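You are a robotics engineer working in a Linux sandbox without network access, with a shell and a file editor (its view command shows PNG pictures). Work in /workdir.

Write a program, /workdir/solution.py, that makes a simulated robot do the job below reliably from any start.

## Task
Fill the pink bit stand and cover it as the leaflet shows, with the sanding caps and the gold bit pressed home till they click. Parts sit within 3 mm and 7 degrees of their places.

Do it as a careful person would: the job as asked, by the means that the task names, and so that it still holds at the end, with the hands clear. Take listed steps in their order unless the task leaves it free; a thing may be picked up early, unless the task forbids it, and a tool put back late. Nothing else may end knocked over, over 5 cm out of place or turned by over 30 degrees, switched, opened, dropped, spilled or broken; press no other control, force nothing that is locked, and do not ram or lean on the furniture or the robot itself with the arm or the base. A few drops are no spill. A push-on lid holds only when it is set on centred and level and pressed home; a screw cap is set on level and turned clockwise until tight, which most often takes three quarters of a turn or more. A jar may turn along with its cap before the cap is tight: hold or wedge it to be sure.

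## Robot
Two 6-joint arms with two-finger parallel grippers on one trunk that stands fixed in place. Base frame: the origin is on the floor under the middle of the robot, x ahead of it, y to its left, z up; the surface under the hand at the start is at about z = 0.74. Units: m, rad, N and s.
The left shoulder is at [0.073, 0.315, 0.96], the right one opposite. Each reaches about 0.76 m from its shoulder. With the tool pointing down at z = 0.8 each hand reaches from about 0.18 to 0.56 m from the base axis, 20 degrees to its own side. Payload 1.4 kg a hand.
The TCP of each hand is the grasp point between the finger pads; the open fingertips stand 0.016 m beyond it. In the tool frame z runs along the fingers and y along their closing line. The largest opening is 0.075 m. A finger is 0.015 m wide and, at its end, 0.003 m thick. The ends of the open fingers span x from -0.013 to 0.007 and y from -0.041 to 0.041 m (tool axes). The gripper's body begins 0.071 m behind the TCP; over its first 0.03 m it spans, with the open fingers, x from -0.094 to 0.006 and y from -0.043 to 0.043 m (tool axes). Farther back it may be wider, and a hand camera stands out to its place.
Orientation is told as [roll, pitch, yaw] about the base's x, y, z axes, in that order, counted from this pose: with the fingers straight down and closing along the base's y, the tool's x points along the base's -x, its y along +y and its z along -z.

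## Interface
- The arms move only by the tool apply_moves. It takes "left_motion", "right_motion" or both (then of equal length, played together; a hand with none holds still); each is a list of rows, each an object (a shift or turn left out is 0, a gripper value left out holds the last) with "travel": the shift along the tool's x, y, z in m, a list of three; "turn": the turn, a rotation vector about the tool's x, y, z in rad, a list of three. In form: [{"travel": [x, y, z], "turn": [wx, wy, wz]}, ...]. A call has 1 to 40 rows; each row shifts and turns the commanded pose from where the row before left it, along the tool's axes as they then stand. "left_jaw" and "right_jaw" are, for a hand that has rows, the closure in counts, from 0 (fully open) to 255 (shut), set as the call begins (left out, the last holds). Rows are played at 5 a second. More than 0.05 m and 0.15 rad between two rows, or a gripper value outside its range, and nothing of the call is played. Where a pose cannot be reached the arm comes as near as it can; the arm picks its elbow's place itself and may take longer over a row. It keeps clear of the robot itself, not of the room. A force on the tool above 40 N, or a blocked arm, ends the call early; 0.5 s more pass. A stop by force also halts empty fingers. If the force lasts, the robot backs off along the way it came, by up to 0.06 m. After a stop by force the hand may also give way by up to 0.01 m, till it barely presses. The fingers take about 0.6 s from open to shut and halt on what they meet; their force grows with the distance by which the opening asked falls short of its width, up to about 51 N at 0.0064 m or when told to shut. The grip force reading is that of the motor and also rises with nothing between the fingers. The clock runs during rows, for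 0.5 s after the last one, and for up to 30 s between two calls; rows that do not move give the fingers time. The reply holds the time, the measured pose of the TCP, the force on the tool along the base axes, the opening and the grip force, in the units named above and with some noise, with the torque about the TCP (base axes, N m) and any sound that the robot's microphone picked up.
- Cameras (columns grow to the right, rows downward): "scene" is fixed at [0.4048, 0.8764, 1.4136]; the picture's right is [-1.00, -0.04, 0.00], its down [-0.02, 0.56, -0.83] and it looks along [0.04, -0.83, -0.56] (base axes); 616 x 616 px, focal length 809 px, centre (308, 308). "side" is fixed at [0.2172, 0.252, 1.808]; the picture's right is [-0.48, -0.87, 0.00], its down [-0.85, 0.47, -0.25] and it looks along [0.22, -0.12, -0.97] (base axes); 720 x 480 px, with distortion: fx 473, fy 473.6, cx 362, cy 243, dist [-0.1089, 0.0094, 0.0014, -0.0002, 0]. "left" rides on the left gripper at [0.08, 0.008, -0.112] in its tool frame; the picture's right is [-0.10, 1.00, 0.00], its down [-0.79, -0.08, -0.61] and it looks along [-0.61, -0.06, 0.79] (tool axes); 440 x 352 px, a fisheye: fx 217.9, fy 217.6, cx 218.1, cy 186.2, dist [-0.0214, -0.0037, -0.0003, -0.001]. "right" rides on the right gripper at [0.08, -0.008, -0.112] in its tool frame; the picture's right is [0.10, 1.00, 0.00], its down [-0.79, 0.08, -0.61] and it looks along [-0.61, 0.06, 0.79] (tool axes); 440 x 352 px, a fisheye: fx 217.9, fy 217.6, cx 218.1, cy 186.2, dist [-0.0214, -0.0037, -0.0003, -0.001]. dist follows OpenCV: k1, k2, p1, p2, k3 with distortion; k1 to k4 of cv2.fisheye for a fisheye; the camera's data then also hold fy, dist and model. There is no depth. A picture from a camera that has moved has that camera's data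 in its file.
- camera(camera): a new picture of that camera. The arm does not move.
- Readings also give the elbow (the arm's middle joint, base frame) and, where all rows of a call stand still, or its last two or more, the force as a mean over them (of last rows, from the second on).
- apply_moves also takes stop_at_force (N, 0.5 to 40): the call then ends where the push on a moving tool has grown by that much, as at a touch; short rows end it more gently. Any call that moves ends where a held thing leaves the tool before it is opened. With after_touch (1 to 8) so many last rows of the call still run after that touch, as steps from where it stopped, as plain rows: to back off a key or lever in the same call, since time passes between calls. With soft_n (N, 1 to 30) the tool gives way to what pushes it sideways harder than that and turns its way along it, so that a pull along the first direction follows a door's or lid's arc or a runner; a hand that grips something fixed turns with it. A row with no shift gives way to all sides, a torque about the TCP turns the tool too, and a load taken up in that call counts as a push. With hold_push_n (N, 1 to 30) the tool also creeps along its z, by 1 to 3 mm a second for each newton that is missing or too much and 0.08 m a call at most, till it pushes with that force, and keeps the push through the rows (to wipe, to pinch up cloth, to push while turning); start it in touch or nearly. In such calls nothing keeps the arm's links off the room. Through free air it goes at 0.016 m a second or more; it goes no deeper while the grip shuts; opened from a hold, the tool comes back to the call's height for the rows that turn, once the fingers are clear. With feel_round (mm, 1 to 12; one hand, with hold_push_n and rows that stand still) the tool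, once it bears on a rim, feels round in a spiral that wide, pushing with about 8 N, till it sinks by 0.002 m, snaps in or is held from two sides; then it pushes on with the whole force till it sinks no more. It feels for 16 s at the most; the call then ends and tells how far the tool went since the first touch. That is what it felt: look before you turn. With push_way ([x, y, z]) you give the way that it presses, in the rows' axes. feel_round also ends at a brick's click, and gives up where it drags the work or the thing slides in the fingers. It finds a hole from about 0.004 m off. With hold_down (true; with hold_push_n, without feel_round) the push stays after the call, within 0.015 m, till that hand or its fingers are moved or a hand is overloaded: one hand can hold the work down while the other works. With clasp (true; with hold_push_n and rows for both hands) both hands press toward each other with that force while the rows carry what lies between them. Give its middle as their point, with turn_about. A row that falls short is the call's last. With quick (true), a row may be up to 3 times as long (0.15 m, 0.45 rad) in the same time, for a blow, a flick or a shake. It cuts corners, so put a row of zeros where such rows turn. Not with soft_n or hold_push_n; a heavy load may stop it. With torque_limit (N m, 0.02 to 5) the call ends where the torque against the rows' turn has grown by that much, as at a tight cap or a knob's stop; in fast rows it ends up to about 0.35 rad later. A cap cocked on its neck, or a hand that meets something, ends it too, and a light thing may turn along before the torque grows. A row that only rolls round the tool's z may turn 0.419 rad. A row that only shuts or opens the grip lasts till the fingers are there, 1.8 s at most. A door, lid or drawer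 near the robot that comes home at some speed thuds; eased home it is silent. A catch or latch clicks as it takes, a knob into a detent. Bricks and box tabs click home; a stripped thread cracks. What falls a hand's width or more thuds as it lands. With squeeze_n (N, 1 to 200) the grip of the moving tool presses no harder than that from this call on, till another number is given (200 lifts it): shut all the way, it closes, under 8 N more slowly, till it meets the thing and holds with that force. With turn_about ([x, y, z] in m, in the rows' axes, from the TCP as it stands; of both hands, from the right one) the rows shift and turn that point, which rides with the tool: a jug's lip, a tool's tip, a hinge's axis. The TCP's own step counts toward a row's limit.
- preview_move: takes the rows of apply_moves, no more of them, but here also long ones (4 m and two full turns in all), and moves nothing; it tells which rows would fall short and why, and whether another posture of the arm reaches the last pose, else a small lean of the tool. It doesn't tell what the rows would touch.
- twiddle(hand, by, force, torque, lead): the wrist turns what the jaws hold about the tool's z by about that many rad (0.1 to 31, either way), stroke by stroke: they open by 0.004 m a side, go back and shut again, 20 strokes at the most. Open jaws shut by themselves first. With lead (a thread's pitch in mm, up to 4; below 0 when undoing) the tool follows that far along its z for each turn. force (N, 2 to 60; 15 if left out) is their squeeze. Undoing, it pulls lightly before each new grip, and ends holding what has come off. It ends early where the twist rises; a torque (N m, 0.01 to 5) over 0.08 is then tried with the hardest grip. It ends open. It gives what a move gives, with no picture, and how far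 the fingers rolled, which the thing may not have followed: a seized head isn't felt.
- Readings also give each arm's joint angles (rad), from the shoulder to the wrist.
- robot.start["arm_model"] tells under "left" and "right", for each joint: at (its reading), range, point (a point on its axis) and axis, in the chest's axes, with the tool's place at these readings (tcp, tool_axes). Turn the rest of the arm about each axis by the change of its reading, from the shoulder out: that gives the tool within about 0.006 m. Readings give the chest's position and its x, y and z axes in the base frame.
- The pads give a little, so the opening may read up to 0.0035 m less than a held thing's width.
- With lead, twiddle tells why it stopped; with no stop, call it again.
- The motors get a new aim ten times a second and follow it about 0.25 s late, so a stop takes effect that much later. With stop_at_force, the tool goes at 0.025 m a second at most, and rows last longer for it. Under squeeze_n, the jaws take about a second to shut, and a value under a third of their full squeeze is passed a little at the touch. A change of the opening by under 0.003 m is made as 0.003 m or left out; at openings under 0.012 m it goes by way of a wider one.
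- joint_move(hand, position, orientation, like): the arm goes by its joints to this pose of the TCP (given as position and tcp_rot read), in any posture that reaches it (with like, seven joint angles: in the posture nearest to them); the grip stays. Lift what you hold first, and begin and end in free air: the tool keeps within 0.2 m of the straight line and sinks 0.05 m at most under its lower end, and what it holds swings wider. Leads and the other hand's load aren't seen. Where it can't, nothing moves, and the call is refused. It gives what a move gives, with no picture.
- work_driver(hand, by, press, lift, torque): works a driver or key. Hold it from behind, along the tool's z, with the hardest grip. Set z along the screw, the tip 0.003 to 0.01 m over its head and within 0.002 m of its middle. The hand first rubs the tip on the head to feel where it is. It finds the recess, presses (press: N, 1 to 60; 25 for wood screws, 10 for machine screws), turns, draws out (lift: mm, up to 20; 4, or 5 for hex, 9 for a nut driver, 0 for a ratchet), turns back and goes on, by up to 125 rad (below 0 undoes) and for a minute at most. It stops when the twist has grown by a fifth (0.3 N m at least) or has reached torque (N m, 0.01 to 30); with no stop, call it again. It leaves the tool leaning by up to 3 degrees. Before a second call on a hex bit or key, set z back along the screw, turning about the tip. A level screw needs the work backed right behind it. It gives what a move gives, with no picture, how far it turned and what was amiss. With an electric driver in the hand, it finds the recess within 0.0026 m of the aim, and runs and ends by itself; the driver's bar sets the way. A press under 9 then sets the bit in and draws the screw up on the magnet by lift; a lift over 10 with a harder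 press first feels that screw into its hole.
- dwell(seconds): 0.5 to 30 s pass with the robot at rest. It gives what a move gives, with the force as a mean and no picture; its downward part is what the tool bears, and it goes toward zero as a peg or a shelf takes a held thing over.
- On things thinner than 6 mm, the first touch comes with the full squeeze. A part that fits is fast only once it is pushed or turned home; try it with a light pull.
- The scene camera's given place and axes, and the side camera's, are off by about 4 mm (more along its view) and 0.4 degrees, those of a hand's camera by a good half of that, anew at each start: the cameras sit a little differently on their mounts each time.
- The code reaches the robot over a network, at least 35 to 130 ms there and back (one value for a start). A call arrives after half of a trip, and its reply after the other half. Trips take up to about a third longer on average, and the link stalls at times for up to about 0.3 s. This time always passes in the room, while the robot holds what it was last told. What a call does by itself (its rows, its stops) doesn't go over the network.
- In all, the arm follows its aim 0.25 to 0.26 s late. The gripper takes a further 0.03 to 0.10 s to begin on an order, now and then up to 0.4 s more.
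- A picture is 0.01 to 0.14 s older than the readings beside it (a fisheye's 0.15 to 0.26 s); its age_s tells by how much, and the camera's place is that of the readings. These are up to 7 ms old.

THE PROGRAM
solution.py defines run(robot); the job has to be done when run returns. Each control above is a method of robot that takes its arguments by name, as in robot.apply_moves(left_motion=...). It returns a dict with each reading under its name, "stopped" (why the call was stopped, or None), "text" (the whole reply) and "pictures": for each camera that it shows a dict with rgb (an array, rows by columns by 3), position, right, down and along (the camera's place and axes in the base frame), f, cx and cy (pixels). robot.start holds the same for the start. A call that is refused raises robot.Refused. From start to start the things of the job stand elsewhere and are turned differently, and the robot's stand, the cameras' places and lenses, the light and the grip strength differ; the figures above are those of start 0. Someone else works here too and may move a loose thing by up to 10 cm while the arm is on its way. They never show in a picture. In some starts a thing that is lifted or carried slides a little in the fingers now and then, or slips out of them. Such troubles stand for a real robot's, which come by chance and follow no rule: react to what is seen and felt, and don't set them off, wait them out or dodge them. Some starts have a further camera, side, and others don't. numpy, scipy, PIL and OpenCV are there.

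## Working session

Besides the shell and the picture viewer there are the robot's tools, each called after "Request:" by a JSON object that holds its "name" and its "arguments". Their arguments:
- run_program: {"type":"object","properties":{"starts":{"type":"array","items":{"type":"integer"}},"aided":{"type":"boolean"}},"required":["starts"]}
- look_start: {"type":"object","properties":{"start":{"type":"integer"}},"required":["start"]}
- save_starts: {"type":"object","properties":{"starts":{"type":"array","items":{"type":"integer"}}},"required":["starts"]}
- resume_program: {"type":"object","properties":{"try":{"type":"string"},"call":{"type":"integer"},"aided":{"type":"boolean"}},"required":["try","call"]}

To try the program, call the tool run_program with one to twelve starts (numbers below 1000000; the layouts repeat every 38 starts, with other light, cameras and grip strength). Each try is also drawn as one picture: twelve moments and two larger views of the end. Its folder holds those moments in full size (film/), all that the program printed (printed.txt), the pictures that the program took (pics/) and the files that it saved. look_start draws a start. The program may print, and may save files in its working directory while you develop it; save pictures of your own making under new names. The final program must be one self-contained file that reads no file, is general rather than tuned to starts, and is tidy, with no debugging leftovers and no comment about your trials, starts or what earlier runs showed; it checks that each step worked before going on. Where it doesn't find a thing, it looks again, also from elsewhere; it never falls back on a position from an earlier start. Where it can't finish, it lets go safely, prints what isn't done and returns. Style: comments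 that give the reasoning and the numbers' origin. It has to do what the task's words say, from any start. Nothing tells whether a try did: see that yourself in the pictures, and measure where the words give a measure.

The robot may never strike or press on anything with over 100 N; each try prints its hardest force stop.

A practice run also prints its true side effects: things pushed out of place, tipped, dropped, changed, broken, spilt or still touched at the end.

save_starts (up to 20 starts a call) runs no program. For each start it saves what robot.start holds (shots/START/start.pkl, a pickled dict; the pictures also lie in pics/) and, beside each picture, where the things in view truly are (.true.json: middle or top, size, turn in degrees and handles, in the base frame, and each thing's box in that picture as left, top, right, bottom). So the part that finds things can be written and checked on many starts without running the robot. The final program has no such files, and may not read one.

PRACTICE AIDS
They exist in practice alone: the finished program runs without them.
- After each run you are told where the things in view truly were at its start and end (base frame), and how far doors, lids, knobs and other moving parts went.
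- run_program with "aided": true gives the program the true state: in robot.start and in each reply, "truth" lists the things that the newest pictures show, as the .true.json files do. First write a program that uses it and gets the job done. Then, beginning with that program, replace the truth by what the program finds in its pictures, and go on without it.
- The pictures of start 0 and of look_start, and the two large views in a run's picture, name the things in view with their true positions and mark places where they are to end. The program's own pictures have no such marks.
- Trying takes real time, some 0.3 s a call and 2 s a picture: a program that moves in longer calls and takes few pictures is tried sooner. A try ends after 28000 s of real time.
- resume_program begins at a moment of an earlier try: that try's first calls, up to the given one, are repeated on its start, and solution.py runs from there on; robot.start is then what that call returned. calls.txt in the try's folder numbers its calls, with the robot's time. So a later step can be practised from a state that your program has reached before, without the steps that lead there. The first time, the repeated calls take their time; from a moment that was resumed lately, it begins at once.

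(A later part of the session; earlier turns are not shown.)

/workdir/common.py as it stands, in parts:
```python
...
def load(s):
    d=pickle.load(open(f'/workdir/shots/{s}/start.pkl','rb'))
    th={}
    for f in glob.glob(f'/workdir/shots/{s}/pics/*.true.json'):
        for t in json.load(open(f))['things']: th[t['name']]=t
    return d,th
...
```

Request:
{"name": "run_program", "arguments": {"starts": [0]}}

```text
start 0: the program ran to its end; ended at 32 s after 32 calls; force stops 0; side effects: none; picture: runs/004_start0/film.png
truly, at the start (base frame, m): bit stand middle [0.443, 0.093, 0.765], turned -1.0 degrees; orange polisher middle [0.497, 0.296, 0.767], turned -113.0 degrees; blue polisher middle [0.522, 0.288, 0.769], turned -90.0 degrees; green polisher middle [0.561, 0.182, 0.746], turned 166.0 degrees; yellow polisher middle [0.427, 0.305, 0.747], turned -155.0 degrees; pink polisher middle [0.573, 0.3, 0.746], turned 165.0 degrees; white polisher middle [0.563, 0.233, 0.746], turned -2.0 degrees; small mandrel middle [0.522, 0.224, 0.765], turned -90.0 degrees; medium mandrel middle [0.383, 0.268, 0.746], turned -136.0 degrees; large mandrel middle [0.561, 0.27, 0.75], turned 101.0 degrees; purple brush bit middle [0.522, 0.256, 0.767], turned -90.0 degrees; red felt bit middle [0.458, 0.224, 0.766], turned -90.0 degrees; drill handpiece middle [0.576, -0.154, 0.799], turned -90.0 degrees; clear dust cover middle [0.517, -0.259, 0.783], turned -169.0 degrees; small sanding cap middle [0.422, 0.19, 0.751], turned 180.0 degrees; medium sanding cap middle [0.422, 0.28, 0.755], turned -90.0 degrees
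truly, at the end (base frame, m): bit stand middle [0.443, 0.093, 0.765], turned -1.0 degrees; orange polisher middle [0.497, 0.296, 0.767], turned -113.0 degrees; blue polisher middle [0.522, 0.288, 0.769], turned -90.0 degrees; green polisher middle [0.561, 0.182, 0.746], turned 166.0 degrees; yellow polisher middle [0.427, 0.305, 0.747], turned -155.0 degrees; pink polisher middle [0.573, 0.3, 0.746], turned 165.0 degrees; white polisher middle [0.563, 0.233, 0.746], turned -2.0 degrees; small mandrel middle [0.522, 0.224, 0.765], turned -90.0 degrees; medium mandrel middle [0.383, 0.268, 0.746], turned -136.0 degrees; large mandrel middle [0.561, 0.27, 0.75], turned 101.0 degrees; purple brush bit middle [0.522, 0.256, 0.767], turned -90.0 degrees; red felt bit middle [0.458, 0.224, 0.766], turned -90.0 degrees; drill handpiece middle [0.576, -0.154, 0.799], turned -90.0 degrees; clear dust cover middle [0.517, -0.259, 0.783], turned -169.0 degrees; small sanding cap middle [0.422, 0.19, 0.751], turned 180.0 degrees; medium sanding cap middle [0.422, 0.28, 0.755], turned -90.0 degrees
es: [-0.857, 0.049, 0.0, 1.845, 1.241, 1.58, -0.855]
left_elbow: [0.082, 0.3249, 1.224]
right_position: [0.3007, -0.2505, 0.9595]
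right_tcp_rot: [-0.005, 0.004, -0.005]
right_contact_force: [3.2, 1.2, 0.2]
right_mean force: [3.48, 0.41, 1.27]
right_torque: [-0.04, 0.01, -0.02]
right_opening: 0.075
right_grip_force: 0.1
right_joint angles: [0.175, 0.072, 0.0, 1.834, 1.241, 1.574, 0.18]
right_elbow: [0.0979, -0.293, 1.2229]
right joints allow a turn about the tool's z of: [1.92, -2.269]
chest position: [-0.0002, 0.0, 0.9601]
chest axes: [[1.0, 0.0, 0.0], [0.0, 1.0, 0.0], [0.0, 0.0, 1.0]]
go left [0.45 0.25 0.9 ] err mm [-0.2 -1.9  0.8] [-0.23 -0.23 -0.17] None F [-3.9, 0.8, -0.6] t 6.1 real 2.12 []
cam left 0.76 None
taken ['stopped', 'text', 'taken', 'pictures']
cam scene 0.6 None
go left [0.48 0.25 0.83] err mm [-0.1 -2.1  0.6] [-0.23 -0.    0.11] None F [-5.0, 0.8, 0.2] t 7.8 real 0.99 []
cam left 0.55 None
cam scene 0.64 None
go left [0.48 0.25 0.83] err mm [ 5.6 -0.7 -3.1] [ -0.31 -19.4   -0.13] None F [-1.9, -1.0, -2.6] t 9.1 real 0.68 []
cam left 0.58 None
cam scene 0.56 None
go left [0.48 0.25 0.86] err mm [-9.8 -0.5 -1.3] [ -0.29 -17.21  -0.08] None F [1.3, 0.7, 0.3] t 12.0 real 1.54 []
cam left 0.59 None
cam scene 0.58 None
go left [0.45 0.09 0.86] err mm [-7.5  0.5 -8.9] [  0.14 -17.59  -0.2 ] None F [-4.0, 2.6, -0.8] t 14.3 real 1.28 []
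cam left 0.66 None
cam scene 0.5 None
go left [0.45 0.09 0.8 ] err mm [ 9.4  0.4 -6.1] [  0.3  -17.53   0.16] None F [-2.5, 1.6, 0.5] t 15.8 real 0.79 []
cam left 0.52 None
go left [0.45 0.09 0.8 ] err mm [ 9.1 -0.3 -6.9] [  0.02 -17.59   0.11] None F [-0.9, 0.4, -0.7] t 17.4 real 0.85 []
cam left 0.58 None
go left [0.45 0.09 0.95] err mm [-35.9  -1.2 -16.8] [ -0.14 -17.48  -0.19] None F [0.8, 0.3, -1.4] t 19.4 real 1.05 []
go left [0.5  0.05 0.97] err mm [-43.5  -0.9   0.8] [ -0.31 -17.82  -0.22] None F [-4.8, 3.6, -2.0] t 21.0 real 1.06 []
cam left 0.5 None
go left [0.5  0.05 0.97] err mm [-42.9   0.3   1.4] [ -0.35 -17.58  -0.02] None F [-0.1, 0.3, 1.8] t 23.8 real 1.42 []
cam left 0.55 None
cam scene 0.56 None
go left [0.45 0.25 0.95] err mm [-15.6 -89.4   3.3] [-0.25 -3.7   0.29] None F [0.7, -0.4, 1.3] t 25.3 real 0.83 []
cam left 0.64 None
cam scene 0.55 None
go left [0.4  0.35 0.95] err mm [-15.6 -89.5  -0.7] [ 0.12 -3.84  0.29] None F [-4.2, 0.7, -1.7] t 29.1 real 1.95 []
go right [ 0.5  -0.2   0.92] err mm [-8.4 -3.   2.3] [ 0.   -0.11  0.11] None F [9.3, 0.3, 2.4] t 31.5 real 1.3 []
cam right 0.87 None
```

```bash
cd /workdir; ls runs/004_start0 runs/004_start0/pics runs/004_start0/film | tr '\n' ' '; head -c 1500 runs/004_start0/printed.txt; cat runs/004_start0/calls.txt | cut -c1-200 | head -20; ls -la /workdir
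```

```text
runs/004_start0: calls.txt film film.png log.pkl pics printed.txt solution.py  runs/004_start0/film: 00_0s.png 01_6s.png 02_6s.png 03_8s.png 04_9s.png 05_12s.png 06_14s.png 07_19s.png 08_24s.png 09_25s.png 10_32s.png 11_32s.png  runs/004_start0/pics: 000_left.json 000_left.png 000_right.json 000_right.png 000_scene.json 000_scene.png 000_side.json 000_side.png 004_left.json 004_left.png 005_scene.json 005_scene.png 007_left.json 007_left.png 008_scene.json 008_scene.png 010_left.json 010_left.png 011_scene.json 011_scene.png 013_left.json 013_left.png 014_scene.json 014_scene.png 016_left.json 016_left.png 017_scene.json 017_scene.png 019_left.json 019_left.png 021_left.json 021_left.png 025_left.json 025_left.png 027_left.json 027_left.png 028_scene.json 028_scene.png 030_left.json 030_left.png 031_scene.json 031_scene.png 035_right.json 035_right.png /workdir/runs/004_start0 3.13.15 (main, Aug  5 2026, 12:25:43) [GCC 15.3.0] True 2
['Refused', 'start']
go right [ 0.3  -0.25  0.96] err mm [ 0.7 -0.5 -0.5] [-0.29  0.23 -0.29] None F [3.2, 1.2, 0.2] t 2.6 real 1.43 []
time_s: 2.6
left_position: [0.2021, 0.5168, 0.9627]
left_tcp_rot: [0.011, 0.004, 0.002]
left_contact_force: [0.0, -0.1, 0.6]
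left_mean force: [0.14, 0.0, 0.39]
left_torque: [-0.01, 0.01, -0.02]
left_opening: 0.075
left_grip_force: 0.1
left_joint angles: [-0.857, 0.049, 0.0, 1.845, 1.241, 1.58, -0.855]
left_elbow: [0.082, 0.3249, 1.224]
right_position: [0.3007, -0.2505, 0.9595]
right_tcp_rot: [-0.005, 0.004, -0.005]
right_contact_force: [3.2, 1.2, 0.2]
right_mean force: [3.48, 0.41, 1.27]
right_torque: [-0.04, 0.01, -0.02]
right_opening: 0.075
right_grip_force: 0.1
right_joint angles: [0.175, 0.072, 0.0, 1.834, 1.241, 1.574, 0.18]
right_elbow: [0.0979, -0.293, 1.2229]
right joints allow a turn about the tool's z of: [1.92, -2.269]
chest position: [-0.0002, 0.0, 0.9601]
chest axes: [[1.0, 0.0, 0.0], [0.0, 1.0, 0.0], [0.0, 0.0, 1.0]]
go left [0.45 0.25 0.9 ] err mm [-0.2 -1.9  0.8] [-0.23 -0.23 -0.17] None F [-3.9, 0.8, -0.6] t 6.1 real 2.12 []
cam left 0.76 None
taken ['stopped', 'text', 'taken', 'pictures']
cam scene 0.6 None
go left [0.48 0.25 0.83] err mm [-0.1 -2.1  0.6] [-0.23 -0.    0.11] None F [-5.0, 0.8, 0.2] t 7.8 real 0.99 []
cam left 0.55 None
cam scene 0.64 None
go left [0.48 0.25 0.83] err mm [ 5.6 -0.7 -3.1] [ -0.31 -19.4   -0.13] None F [-1.9, -1.1 2.6 s apply_moves
2 6.1 s apply_moves
3 6.2 s camera
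4 6.2 s camera
5 7.8 s apply_moves
6 7.9 s camera
7 7.9 s camera
8 9.1 s apply_moves
9 9.1 s camera
10 9.2 s camera
11 12.0 s apply_moves
12 12.0 s camera
13 12.1 s camera
14 14.3 s apply_moves
15 14.3 s camera
16 14.4 s camera
17 15.8 s apply_moves
18 15.8 s camera
19 17.4 s apply_moves
20 17.4 s camera
total 36
drwxr-xr-x  7 agent agent 4096 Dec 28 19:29 .
drwxr-xr-x 22 root  root  4096 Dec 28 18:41 ..
-rw-r--r--  1 agent agent 1209 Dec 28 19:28 common.py
drwxr-xr-x  2 agent agent 4096 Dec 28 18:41 pics
drwxr-xr-x  4 agent agent 4096 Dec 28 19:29 runs
drwxr-xr-x 40 agent agent 4096 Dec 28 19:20 shots
-rw-r--r--  1 agent agent 2427 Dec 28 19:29 solution.py
drwxr-xr-x  3 agent agent 4096 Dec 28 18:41 start0
drwxr-xr-x  2 agent agent 4096 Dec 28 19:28 view
```

View /workdir/runs/004_start0/film.png

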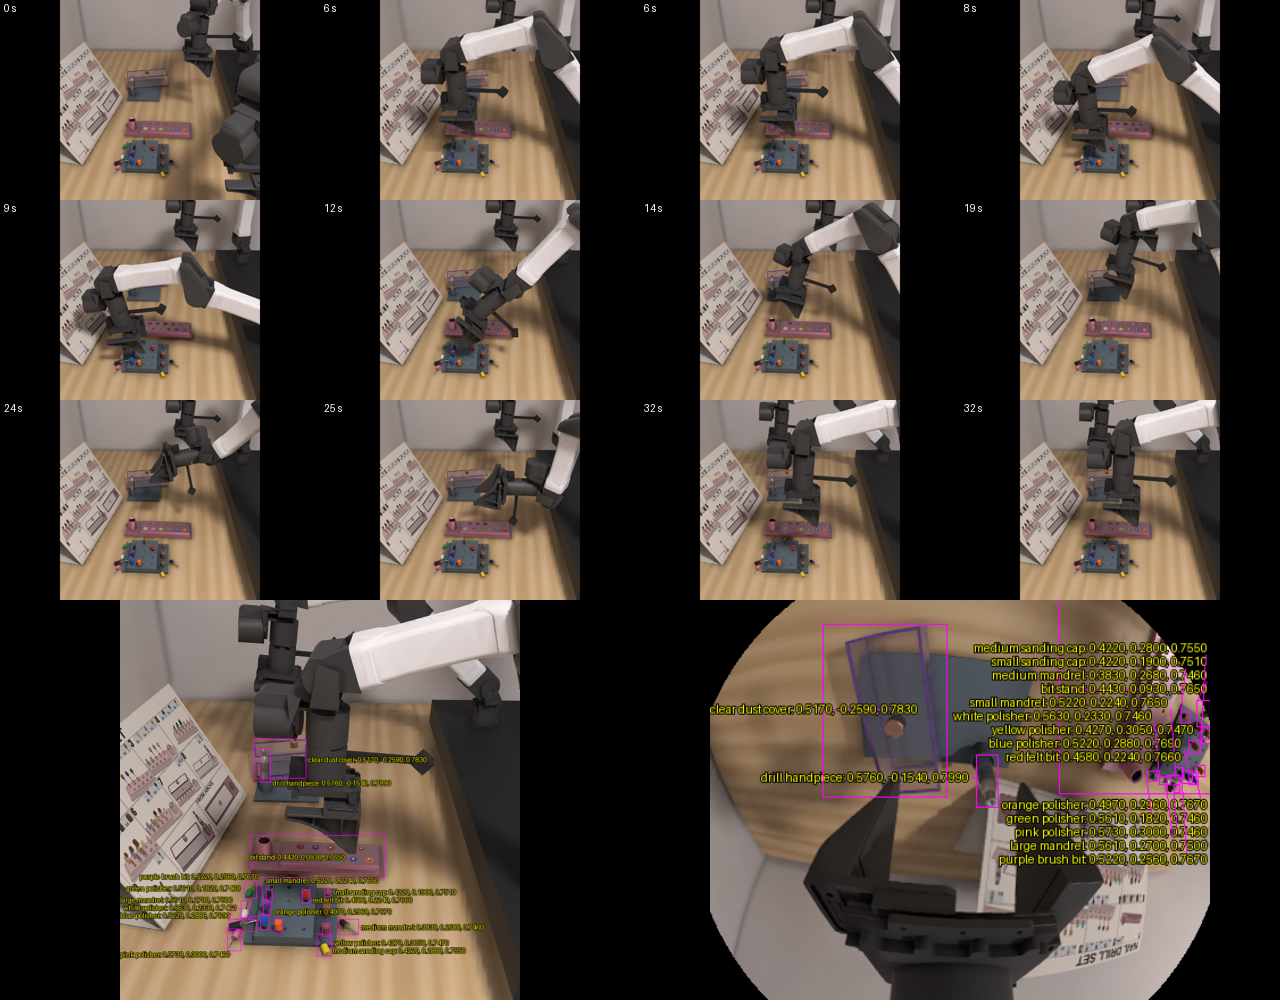

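```bash
cd /workdir; cat > mont.py <<'E'
import sys,cv2,numpy as np
# usage: mont.py out scale cols files...
out,sc,cols=sys.argv[1],float(sys.argv[2]),int(sys.argv[3]); ims=[]
for f in sys.argv[4:]:
    im=cv2.imread(f); im=cv2.resize(im,None,fx=sc,fy=sc,interpolation=cv2.INTER_CUBIC if sc>1 else cv2.INTER_AREA)
    cv2.putText(im,f.split('/')[-1][:-4],(5,18),0,0.6,(0,255,255),2); ims.append(im)
H=max(i.shape[0] for i in ims);W=max(i.shape[1] for i in ims)
ims=[cv2.copyMakeBorder(i,0,H-i.shape[0],0,W-i.shape[1],0) for i in ims]
while len(ims)%cols: ims.append(ims[0]*0)
cv2.imwrite(out,np.vstack([np.hstack(ims[i:i+cols]) for i in range(0,len(ims),cols)]))
E
P=runs/004_start0/pics; python3 mont.py view/a.png 2 2 $P/004_left.png $P/007_left.png $P/019_left.png $P/021_left.png;  python3 mont.py view/b.png 2 2 $P/025_left.png $P/027_left.png $P/030_left.png $P/035_right.png
```

```text
(no output)
```

View /workdir/view/a.png

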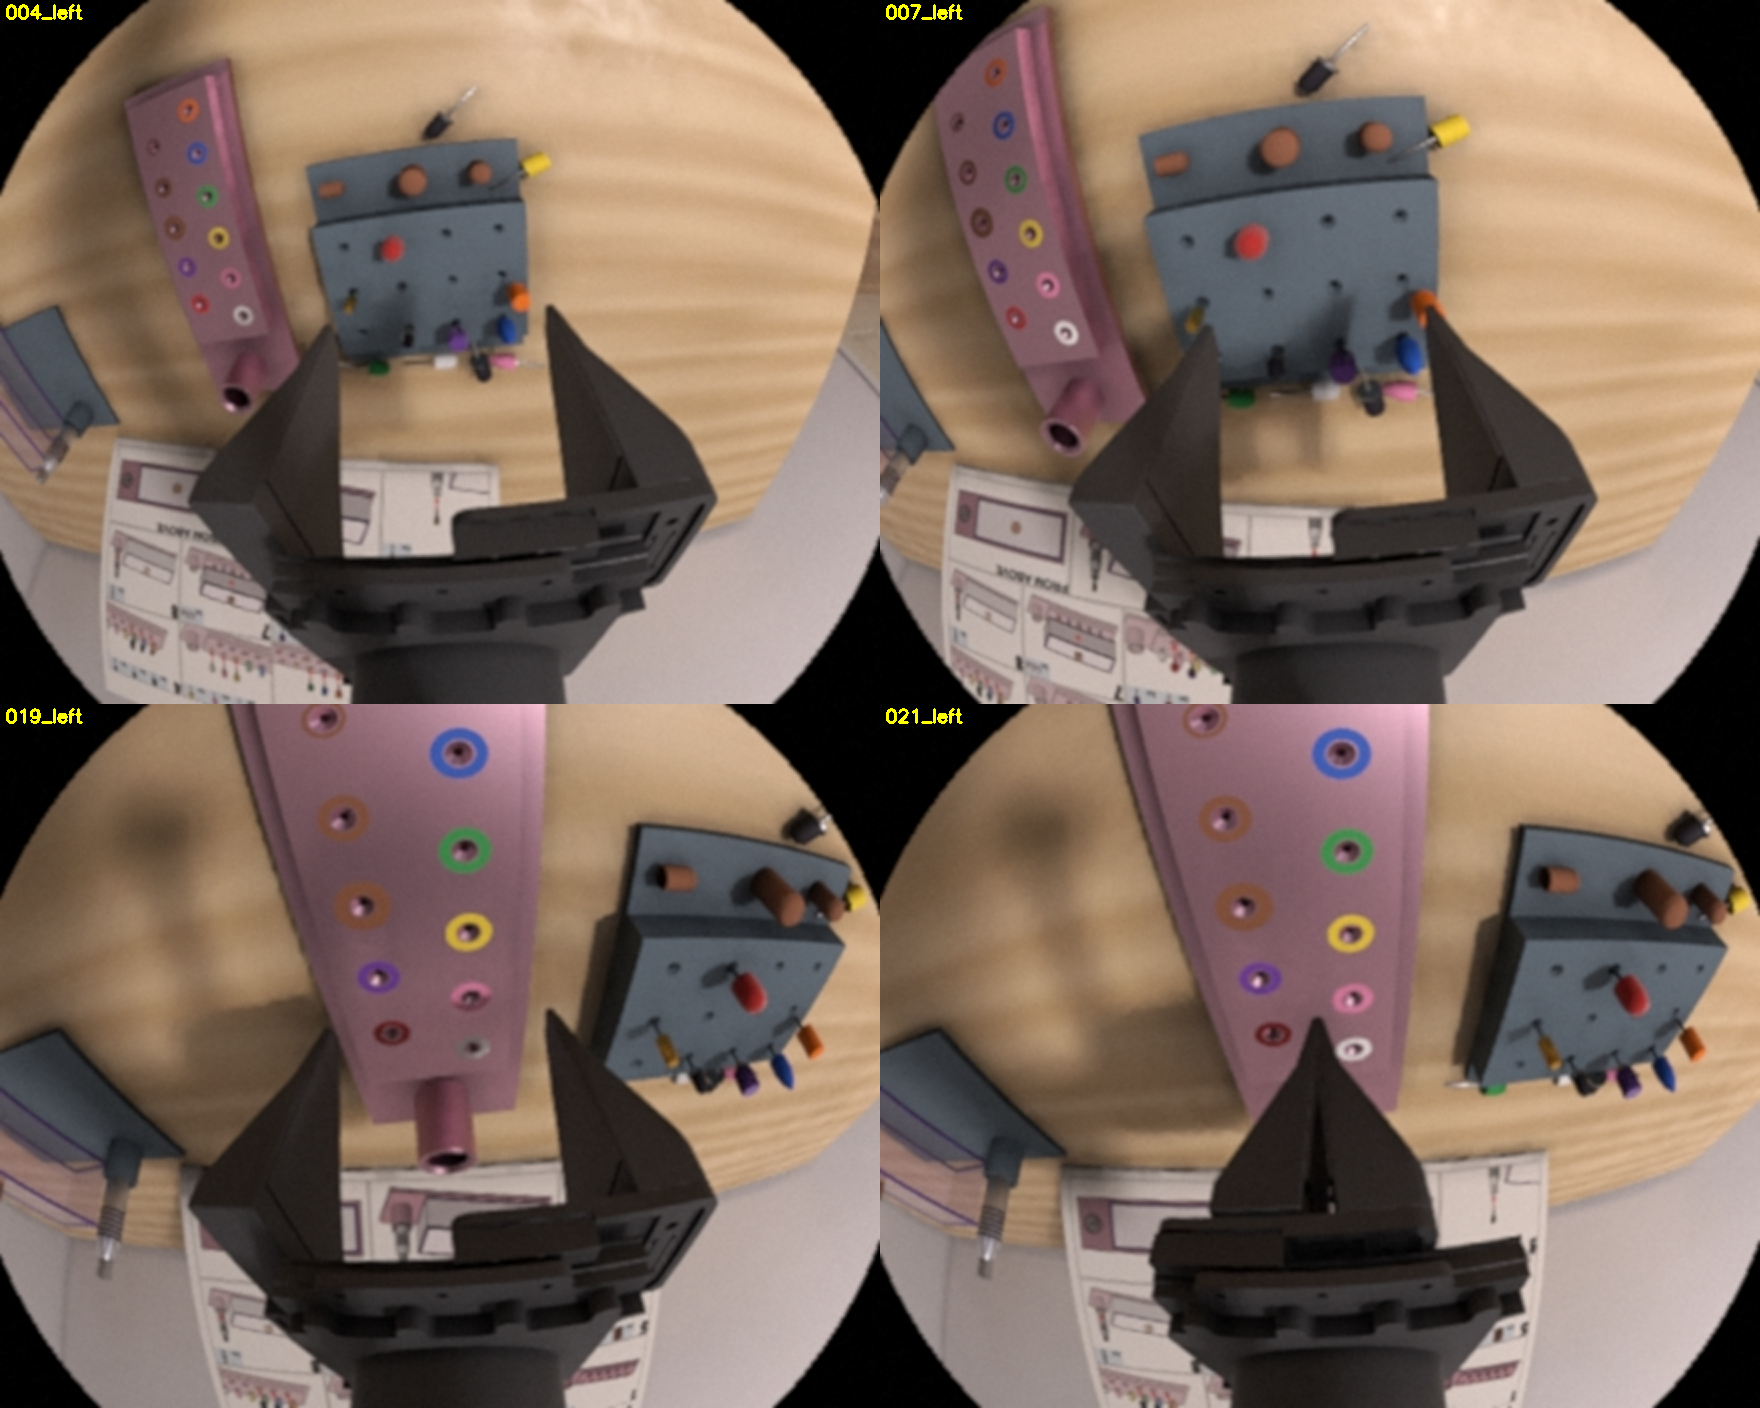

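View /workdir/view/b.png

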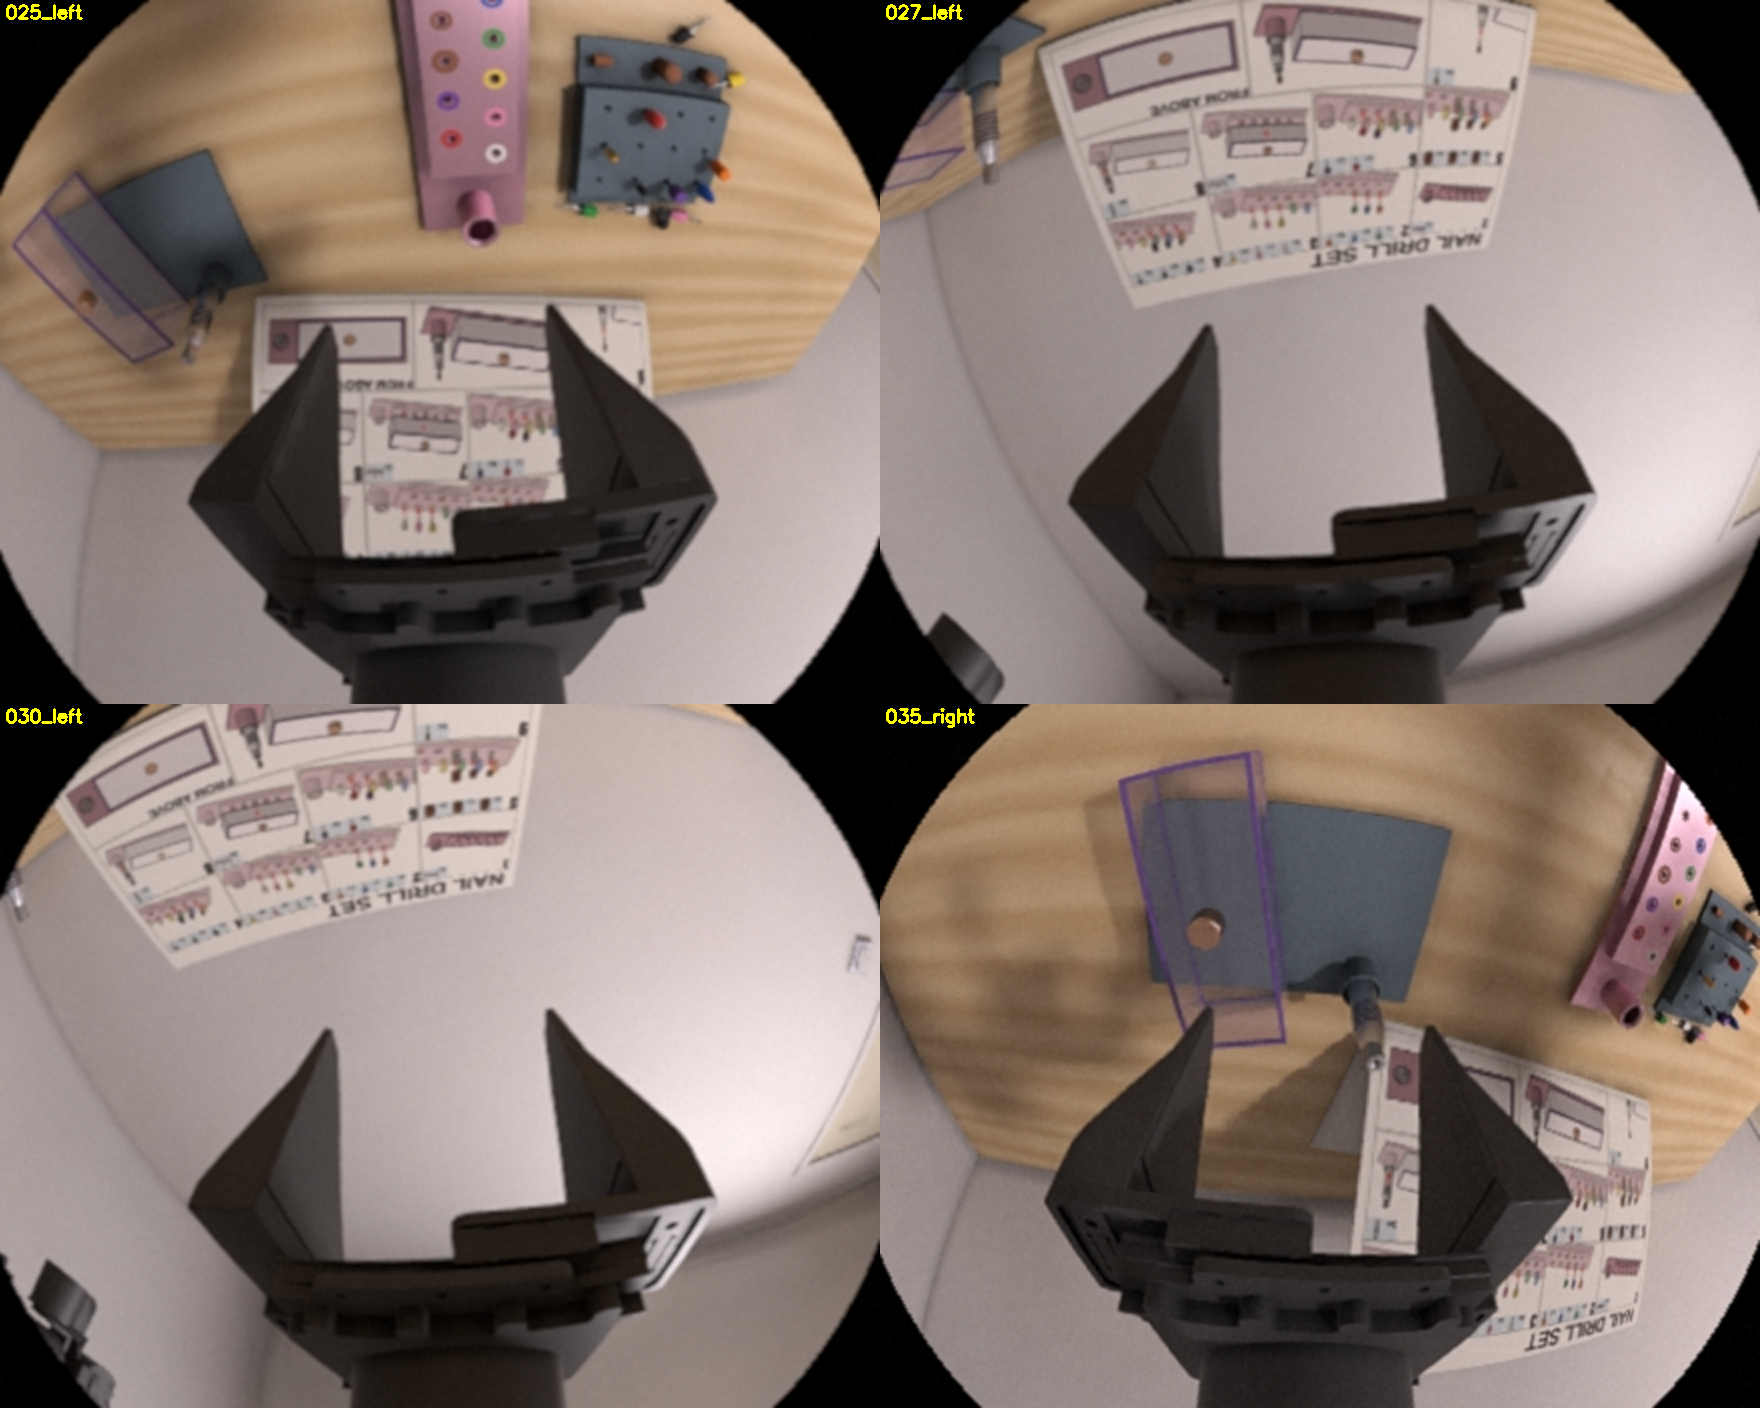

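```bash
cd /workdir; python3 -c "
from common import *
ims=[]
for s in (12,15,23,25,31,18):
    d,th=load(s)
    im=d['pictures']['scene']['rgb'][:,:,::-1].copy()
    cv2.putText(im,str(s),(10,30),0,1,(0,255,255),2)
    ims.append(im)
cv2.imwrite('view/a.png',np.vstack([np.hstack(ims[:3]),np.hstack(ims[3:])]))
"
```

```text
(no output)
```

View /workdir/view/a.png

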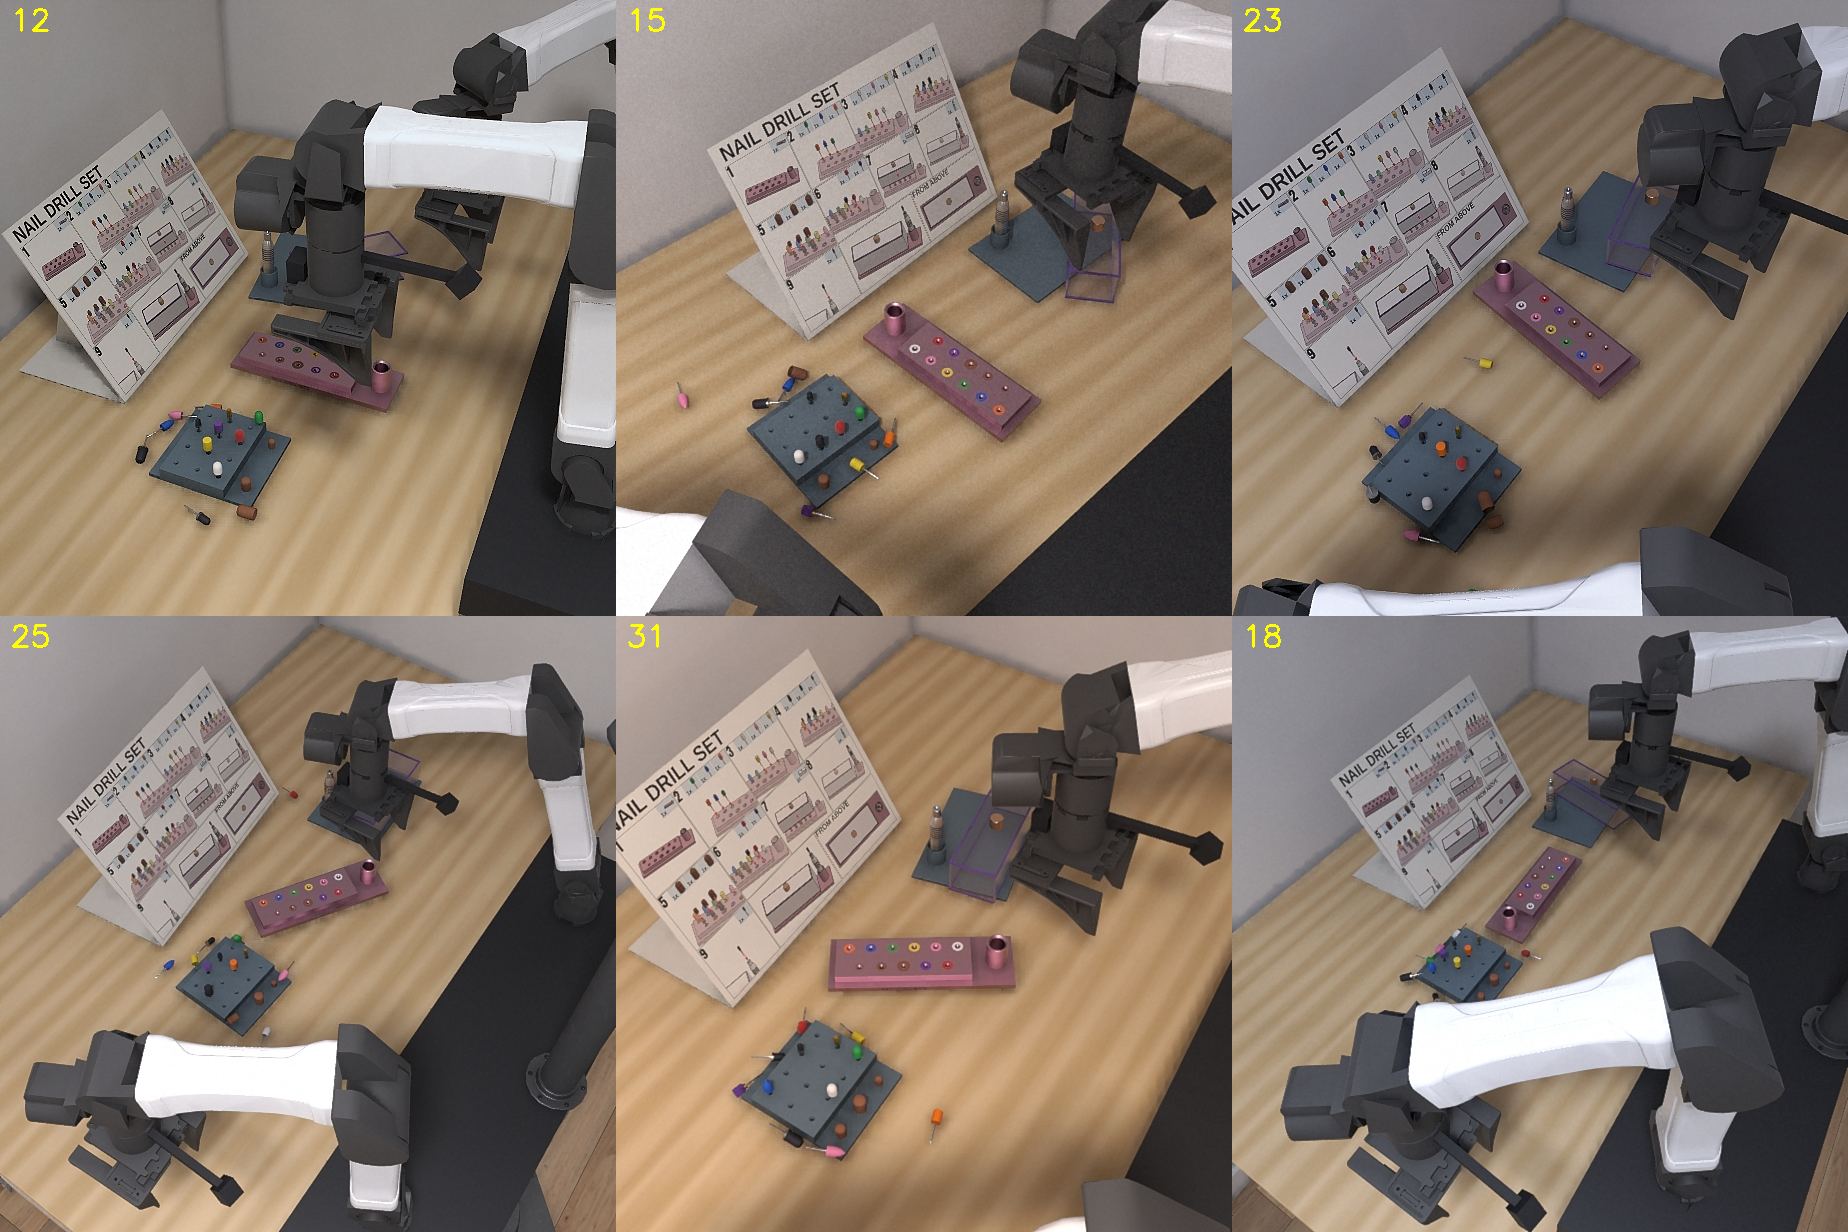

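```bash
cd /workdir; python3 -c "
from common import *
d,th=load(15)
im=d['pictures']['scene']['rgb'][:,:,::-1].copy()
src=np.float32([[707-616,147],[932-616,23],[998-616,207],[808-616,339]])
W,H=1500,1130
M=cv2.getPerspectiveTransform(src,np.float32([[0,0],[W,0],[W,H],[0,H]]))
ref=cv2.warpPerspective(im,M,(W,H),flags=cv2.INTER_LANCZOS4)
acc=ref.astype(float); wt=np.ones((H,W,1))
sift=cv2.SIFT_create()
g=cv2.cvtColor(ref,6)
for s,src in ((31,[[-30,193],[192,33],[290,203],[118,390]]),(23,[[-45,208],[208,47],[299,223],[108,406]]),(12,[[0,235],[161,109],[248,259],[123,402]])):
    d,th=load(s); im=d['pictures']['scene']['rgb'][:,:,::-1].copy()
    M=cv2.getPerspectiveTransform(np.float32(src),np.float32([[0,0],[W,0],[W,H],[0,H]]))
    w=cv2.warpPerspective(im,M,(W,H),flags=cv2.INTER_LANCZOS4)
    k1,d1=sift.detectAndCompute(g,None);k2,d2=sift.detectAndCompute(cv2.cvtColor(w,6),None)
    m=[a for a,b in cv2.BFMatcher().knnMatch(d2,d1,k=2) if a.distance<0.8*b.distance]
    Hh,inl=cv2.findHomography(np.float32([k2[a.queryIdx].pt for a in m]),np.float32([k1[a.trainIdx].pt for a in m]),cv2.RANSAC,3)
    print(s,inl.sum())
    w=cv2.warpPerspective(im,Hh@M,(W,H),flags=cv2.INTER_LANCZOS4); k=cv2.warpPerspective(np.ones(im.shape[:2]),Hh@M,(W,H))[...,None]>0.99
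    acc+=w*k*(ref[300:900,500:1200].mean((0,1))/w[300:900,500:1200].mean((0,1))); wt+=k
o=acc/wt; o=o+1.2*(o-cv2.GaussianBlur(o,(0,0),4))
cv2.imwrite('view/a.png',np.clip(o*1.2,0,255))
for s in range(38):
    d,th=load(s)
    c=np.array(th['small mandrel']['centre'])
    far=[(n[:8],t['centre'][:2]) for n,t in th.items() if n not in('bit stand','drill handpiece','clear dust cover') and np.hypot(*(np.array(t['centre'])-c+[0.04,-0.016,0])[:2])>0.13]
    print(s,'sm',c[:2],'hp',th['drill handpiece']['centre'][:2],'cov',th['clear dust cover']['centre'],th['clear dust cover']['yaw'],far)
"
```

```text
31 358
23 322
12 304
0 sm [0.522 0.224] hp [0.576, -0.154] cov [0.517, -0.259, 0.783] -169.0 []
1 sm [0.572 0.074] hp [0.635, -0.307] cov [0.545, -0.413, 0.783] -106.0 [('orange p', [0.573, -0.046])]
2 sm [0.522 0.174] hp [0.579, -0.226] cov [0.431, -0.345, 0.782] 61.0 [('medium s', [0.617, 0.186])]
3 sm [0.522 0.174] hp [0.581, -0.23] cov [0.452, -0.259, 0.783] -151.0 [('large ma', [0.378, 0.11])]
4 sm [0.522 0.124] hp [0.575, -0.285] cov [0.402, -0.349, 0.781] 102.0 [('red felt', [0.407, 0.027])]
5 sm [0.522 0.174] hp [0.569, -0.23] cov [0.464, -0.332, 0.782] 96.0 []
6 sm [0.522 0.174] hp [0.576, -0.237] cov [0.427, -0.341, 0.782] 20.0 []
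7 sm [0.572 0.224] hp [0.624, -0.189] cov [0.551, -0.259, 0.783] -82.0 [('medium m', [0.605, 0.132])]
8 sm [0.522 0.174] hp [0.575, -0.235] cov [0.442, -0.321, 0.783] 74.0 []
9 sm [0.522 0.224] hp [0.581, -0.197] cov [0.4, -0.262, 0.781] -118.0 [('green po', [0.272, 0.344])]
10 sm [0.522 0.224] hp [0.575, -0.185] cov [0.493, -0.245, 0.783] -90.0 []
11 sm [0.522 0.124] hp [0.575, -0.285] cov [0.459, -0.39, 0.783] 132.0 []
12 sm [0.572 0.274] hp [0.637, -0.099] cov [0.515, -0.161, 0.783] 47.0 []
13 sm [0.522 0.174] hp [0.571, -0.218] cov [0.442, -0.32, 0.781] -53.0 []
14 sm [0.572 0.224] hp [0.623, -0.19] cov [0.544, -0.254, 0.783] -87.0 [('yellow p', [0.435, 0.137])]
15 sm [0.522 0.074] hp [0.575, -0.335] cov [0.461, -0.423, 0.783] -51.0 [('pink pol', [0.659, 0.192])]
16 sm [0.522 0.174] hp [0.575, -0.235] cov [0.43, -0.306, 0.782] -117.0 []
17 sm [0.572 0.224] hp [0.625, -0.185] cov [0.469, -0.265, 0.782] -25.0 []
18 sm [0.572 0.124] hp [0.627, -0.3] cov [0.57, -0.396, 0.783] -13.0 []
19 sm [0.522 0.174] hp [0.564, -0.241] cov [0.453, -0.324, 0.782] -65.0 []
20 sm [0.522 0.174] hp [0.576, -0.249] cov [0.434, -0.335, 0.782] 132.0 []
21 sm [0.516 0.172] hp [0.576, -0.226] cov [0.446, -0.325, 0.781] 101.0 []
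22 sm [0.572 0.124] hp [0.625, -0.285] cov [0.449, -0.353, 0.782] -20.0 []
23 sm [0.522 0.174] hp [0.58, -0.228] cov [0.491, -0.324, 0.783] -76.0 [('green po', [0.341, 0.28]), ('yellow p', [0.55, 0.031])]
24 sm [0.522 0.274] hp [0.577, -0.122] cov [0.491, -0.229, 0.783] -164.0 [('orange p', [0.659, 0.358]), ('green po', [0.544, 0.478])]
25 sm [0.528 0.072] hp [0.576, -0.337] cov [0.497, -0.402, 0.783] -86.0 [('red felt', [0.667, -0.33])]
26 sm [0.522 0.174] hp [0.575, -0.235] cov [0.47, -0.335, 0.783] 107.0 []
27 sm [0.522 0.174] hp [0.575, -0.235] cov [0.398, -0.303, 0.781] -23.0 [('yellow p', [0.589, 0.075])]
28 sm [0.522 0.174] hp [0.582, -0.228] cov [0.436, -0.311, 0.782] -163.0 [('large ma', [0.598, 0.115])]
29 sm [0.522 0.074] hp [0.575, -0.335] cov [0.418, -0.409, 0.781] 89.0 [('green po', [0.62, 0.159])]
30 sm [0.522 0.174] hp [0.575, -0.235] cov [0.423, -0.338, 0.782] -105.0 []
31 sm [0.572 0.124] hp [0.613, -0.264] cov [0.544, -0.322, 0.783] -81.0 [('orange p', [0.383, 0.113])]
32 sm [0.522 0.074] hp [0.562, -0.316] cov [0.419, -0.44, 0.782] -17.0 [('orange p', [0.549, 0.205])]
33 sm [0.524 0.182] hp [0.564, -0.226] cov [0.482, -0.287, 0.783] -90.0 []
34 sm [0.522 0.174] hp [0.576, -0.241] cov [0.479, -0.318, 0.783] 3.0 [('small sa', [0.587, 0.267])]
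35 sm [0.522 0.274] hp [0.579, -0.139] cov [0.468, -0.228, 0.783] -54.0 []
36 sm [0.522 0.074] hp [0.575, -0.335] cov [0.445, -0.419, 0.783] -150.0 []
37 sm [0.522 0.174] hp [0.575, -0.235] cov [0.4, -0.326, 0.782] -31.0 [][ WARN:0@3.224] global loadsave.cpp:1063 imwrite_ Unsupported depth image for selected encoder is fallbacked to CV_8U.
```

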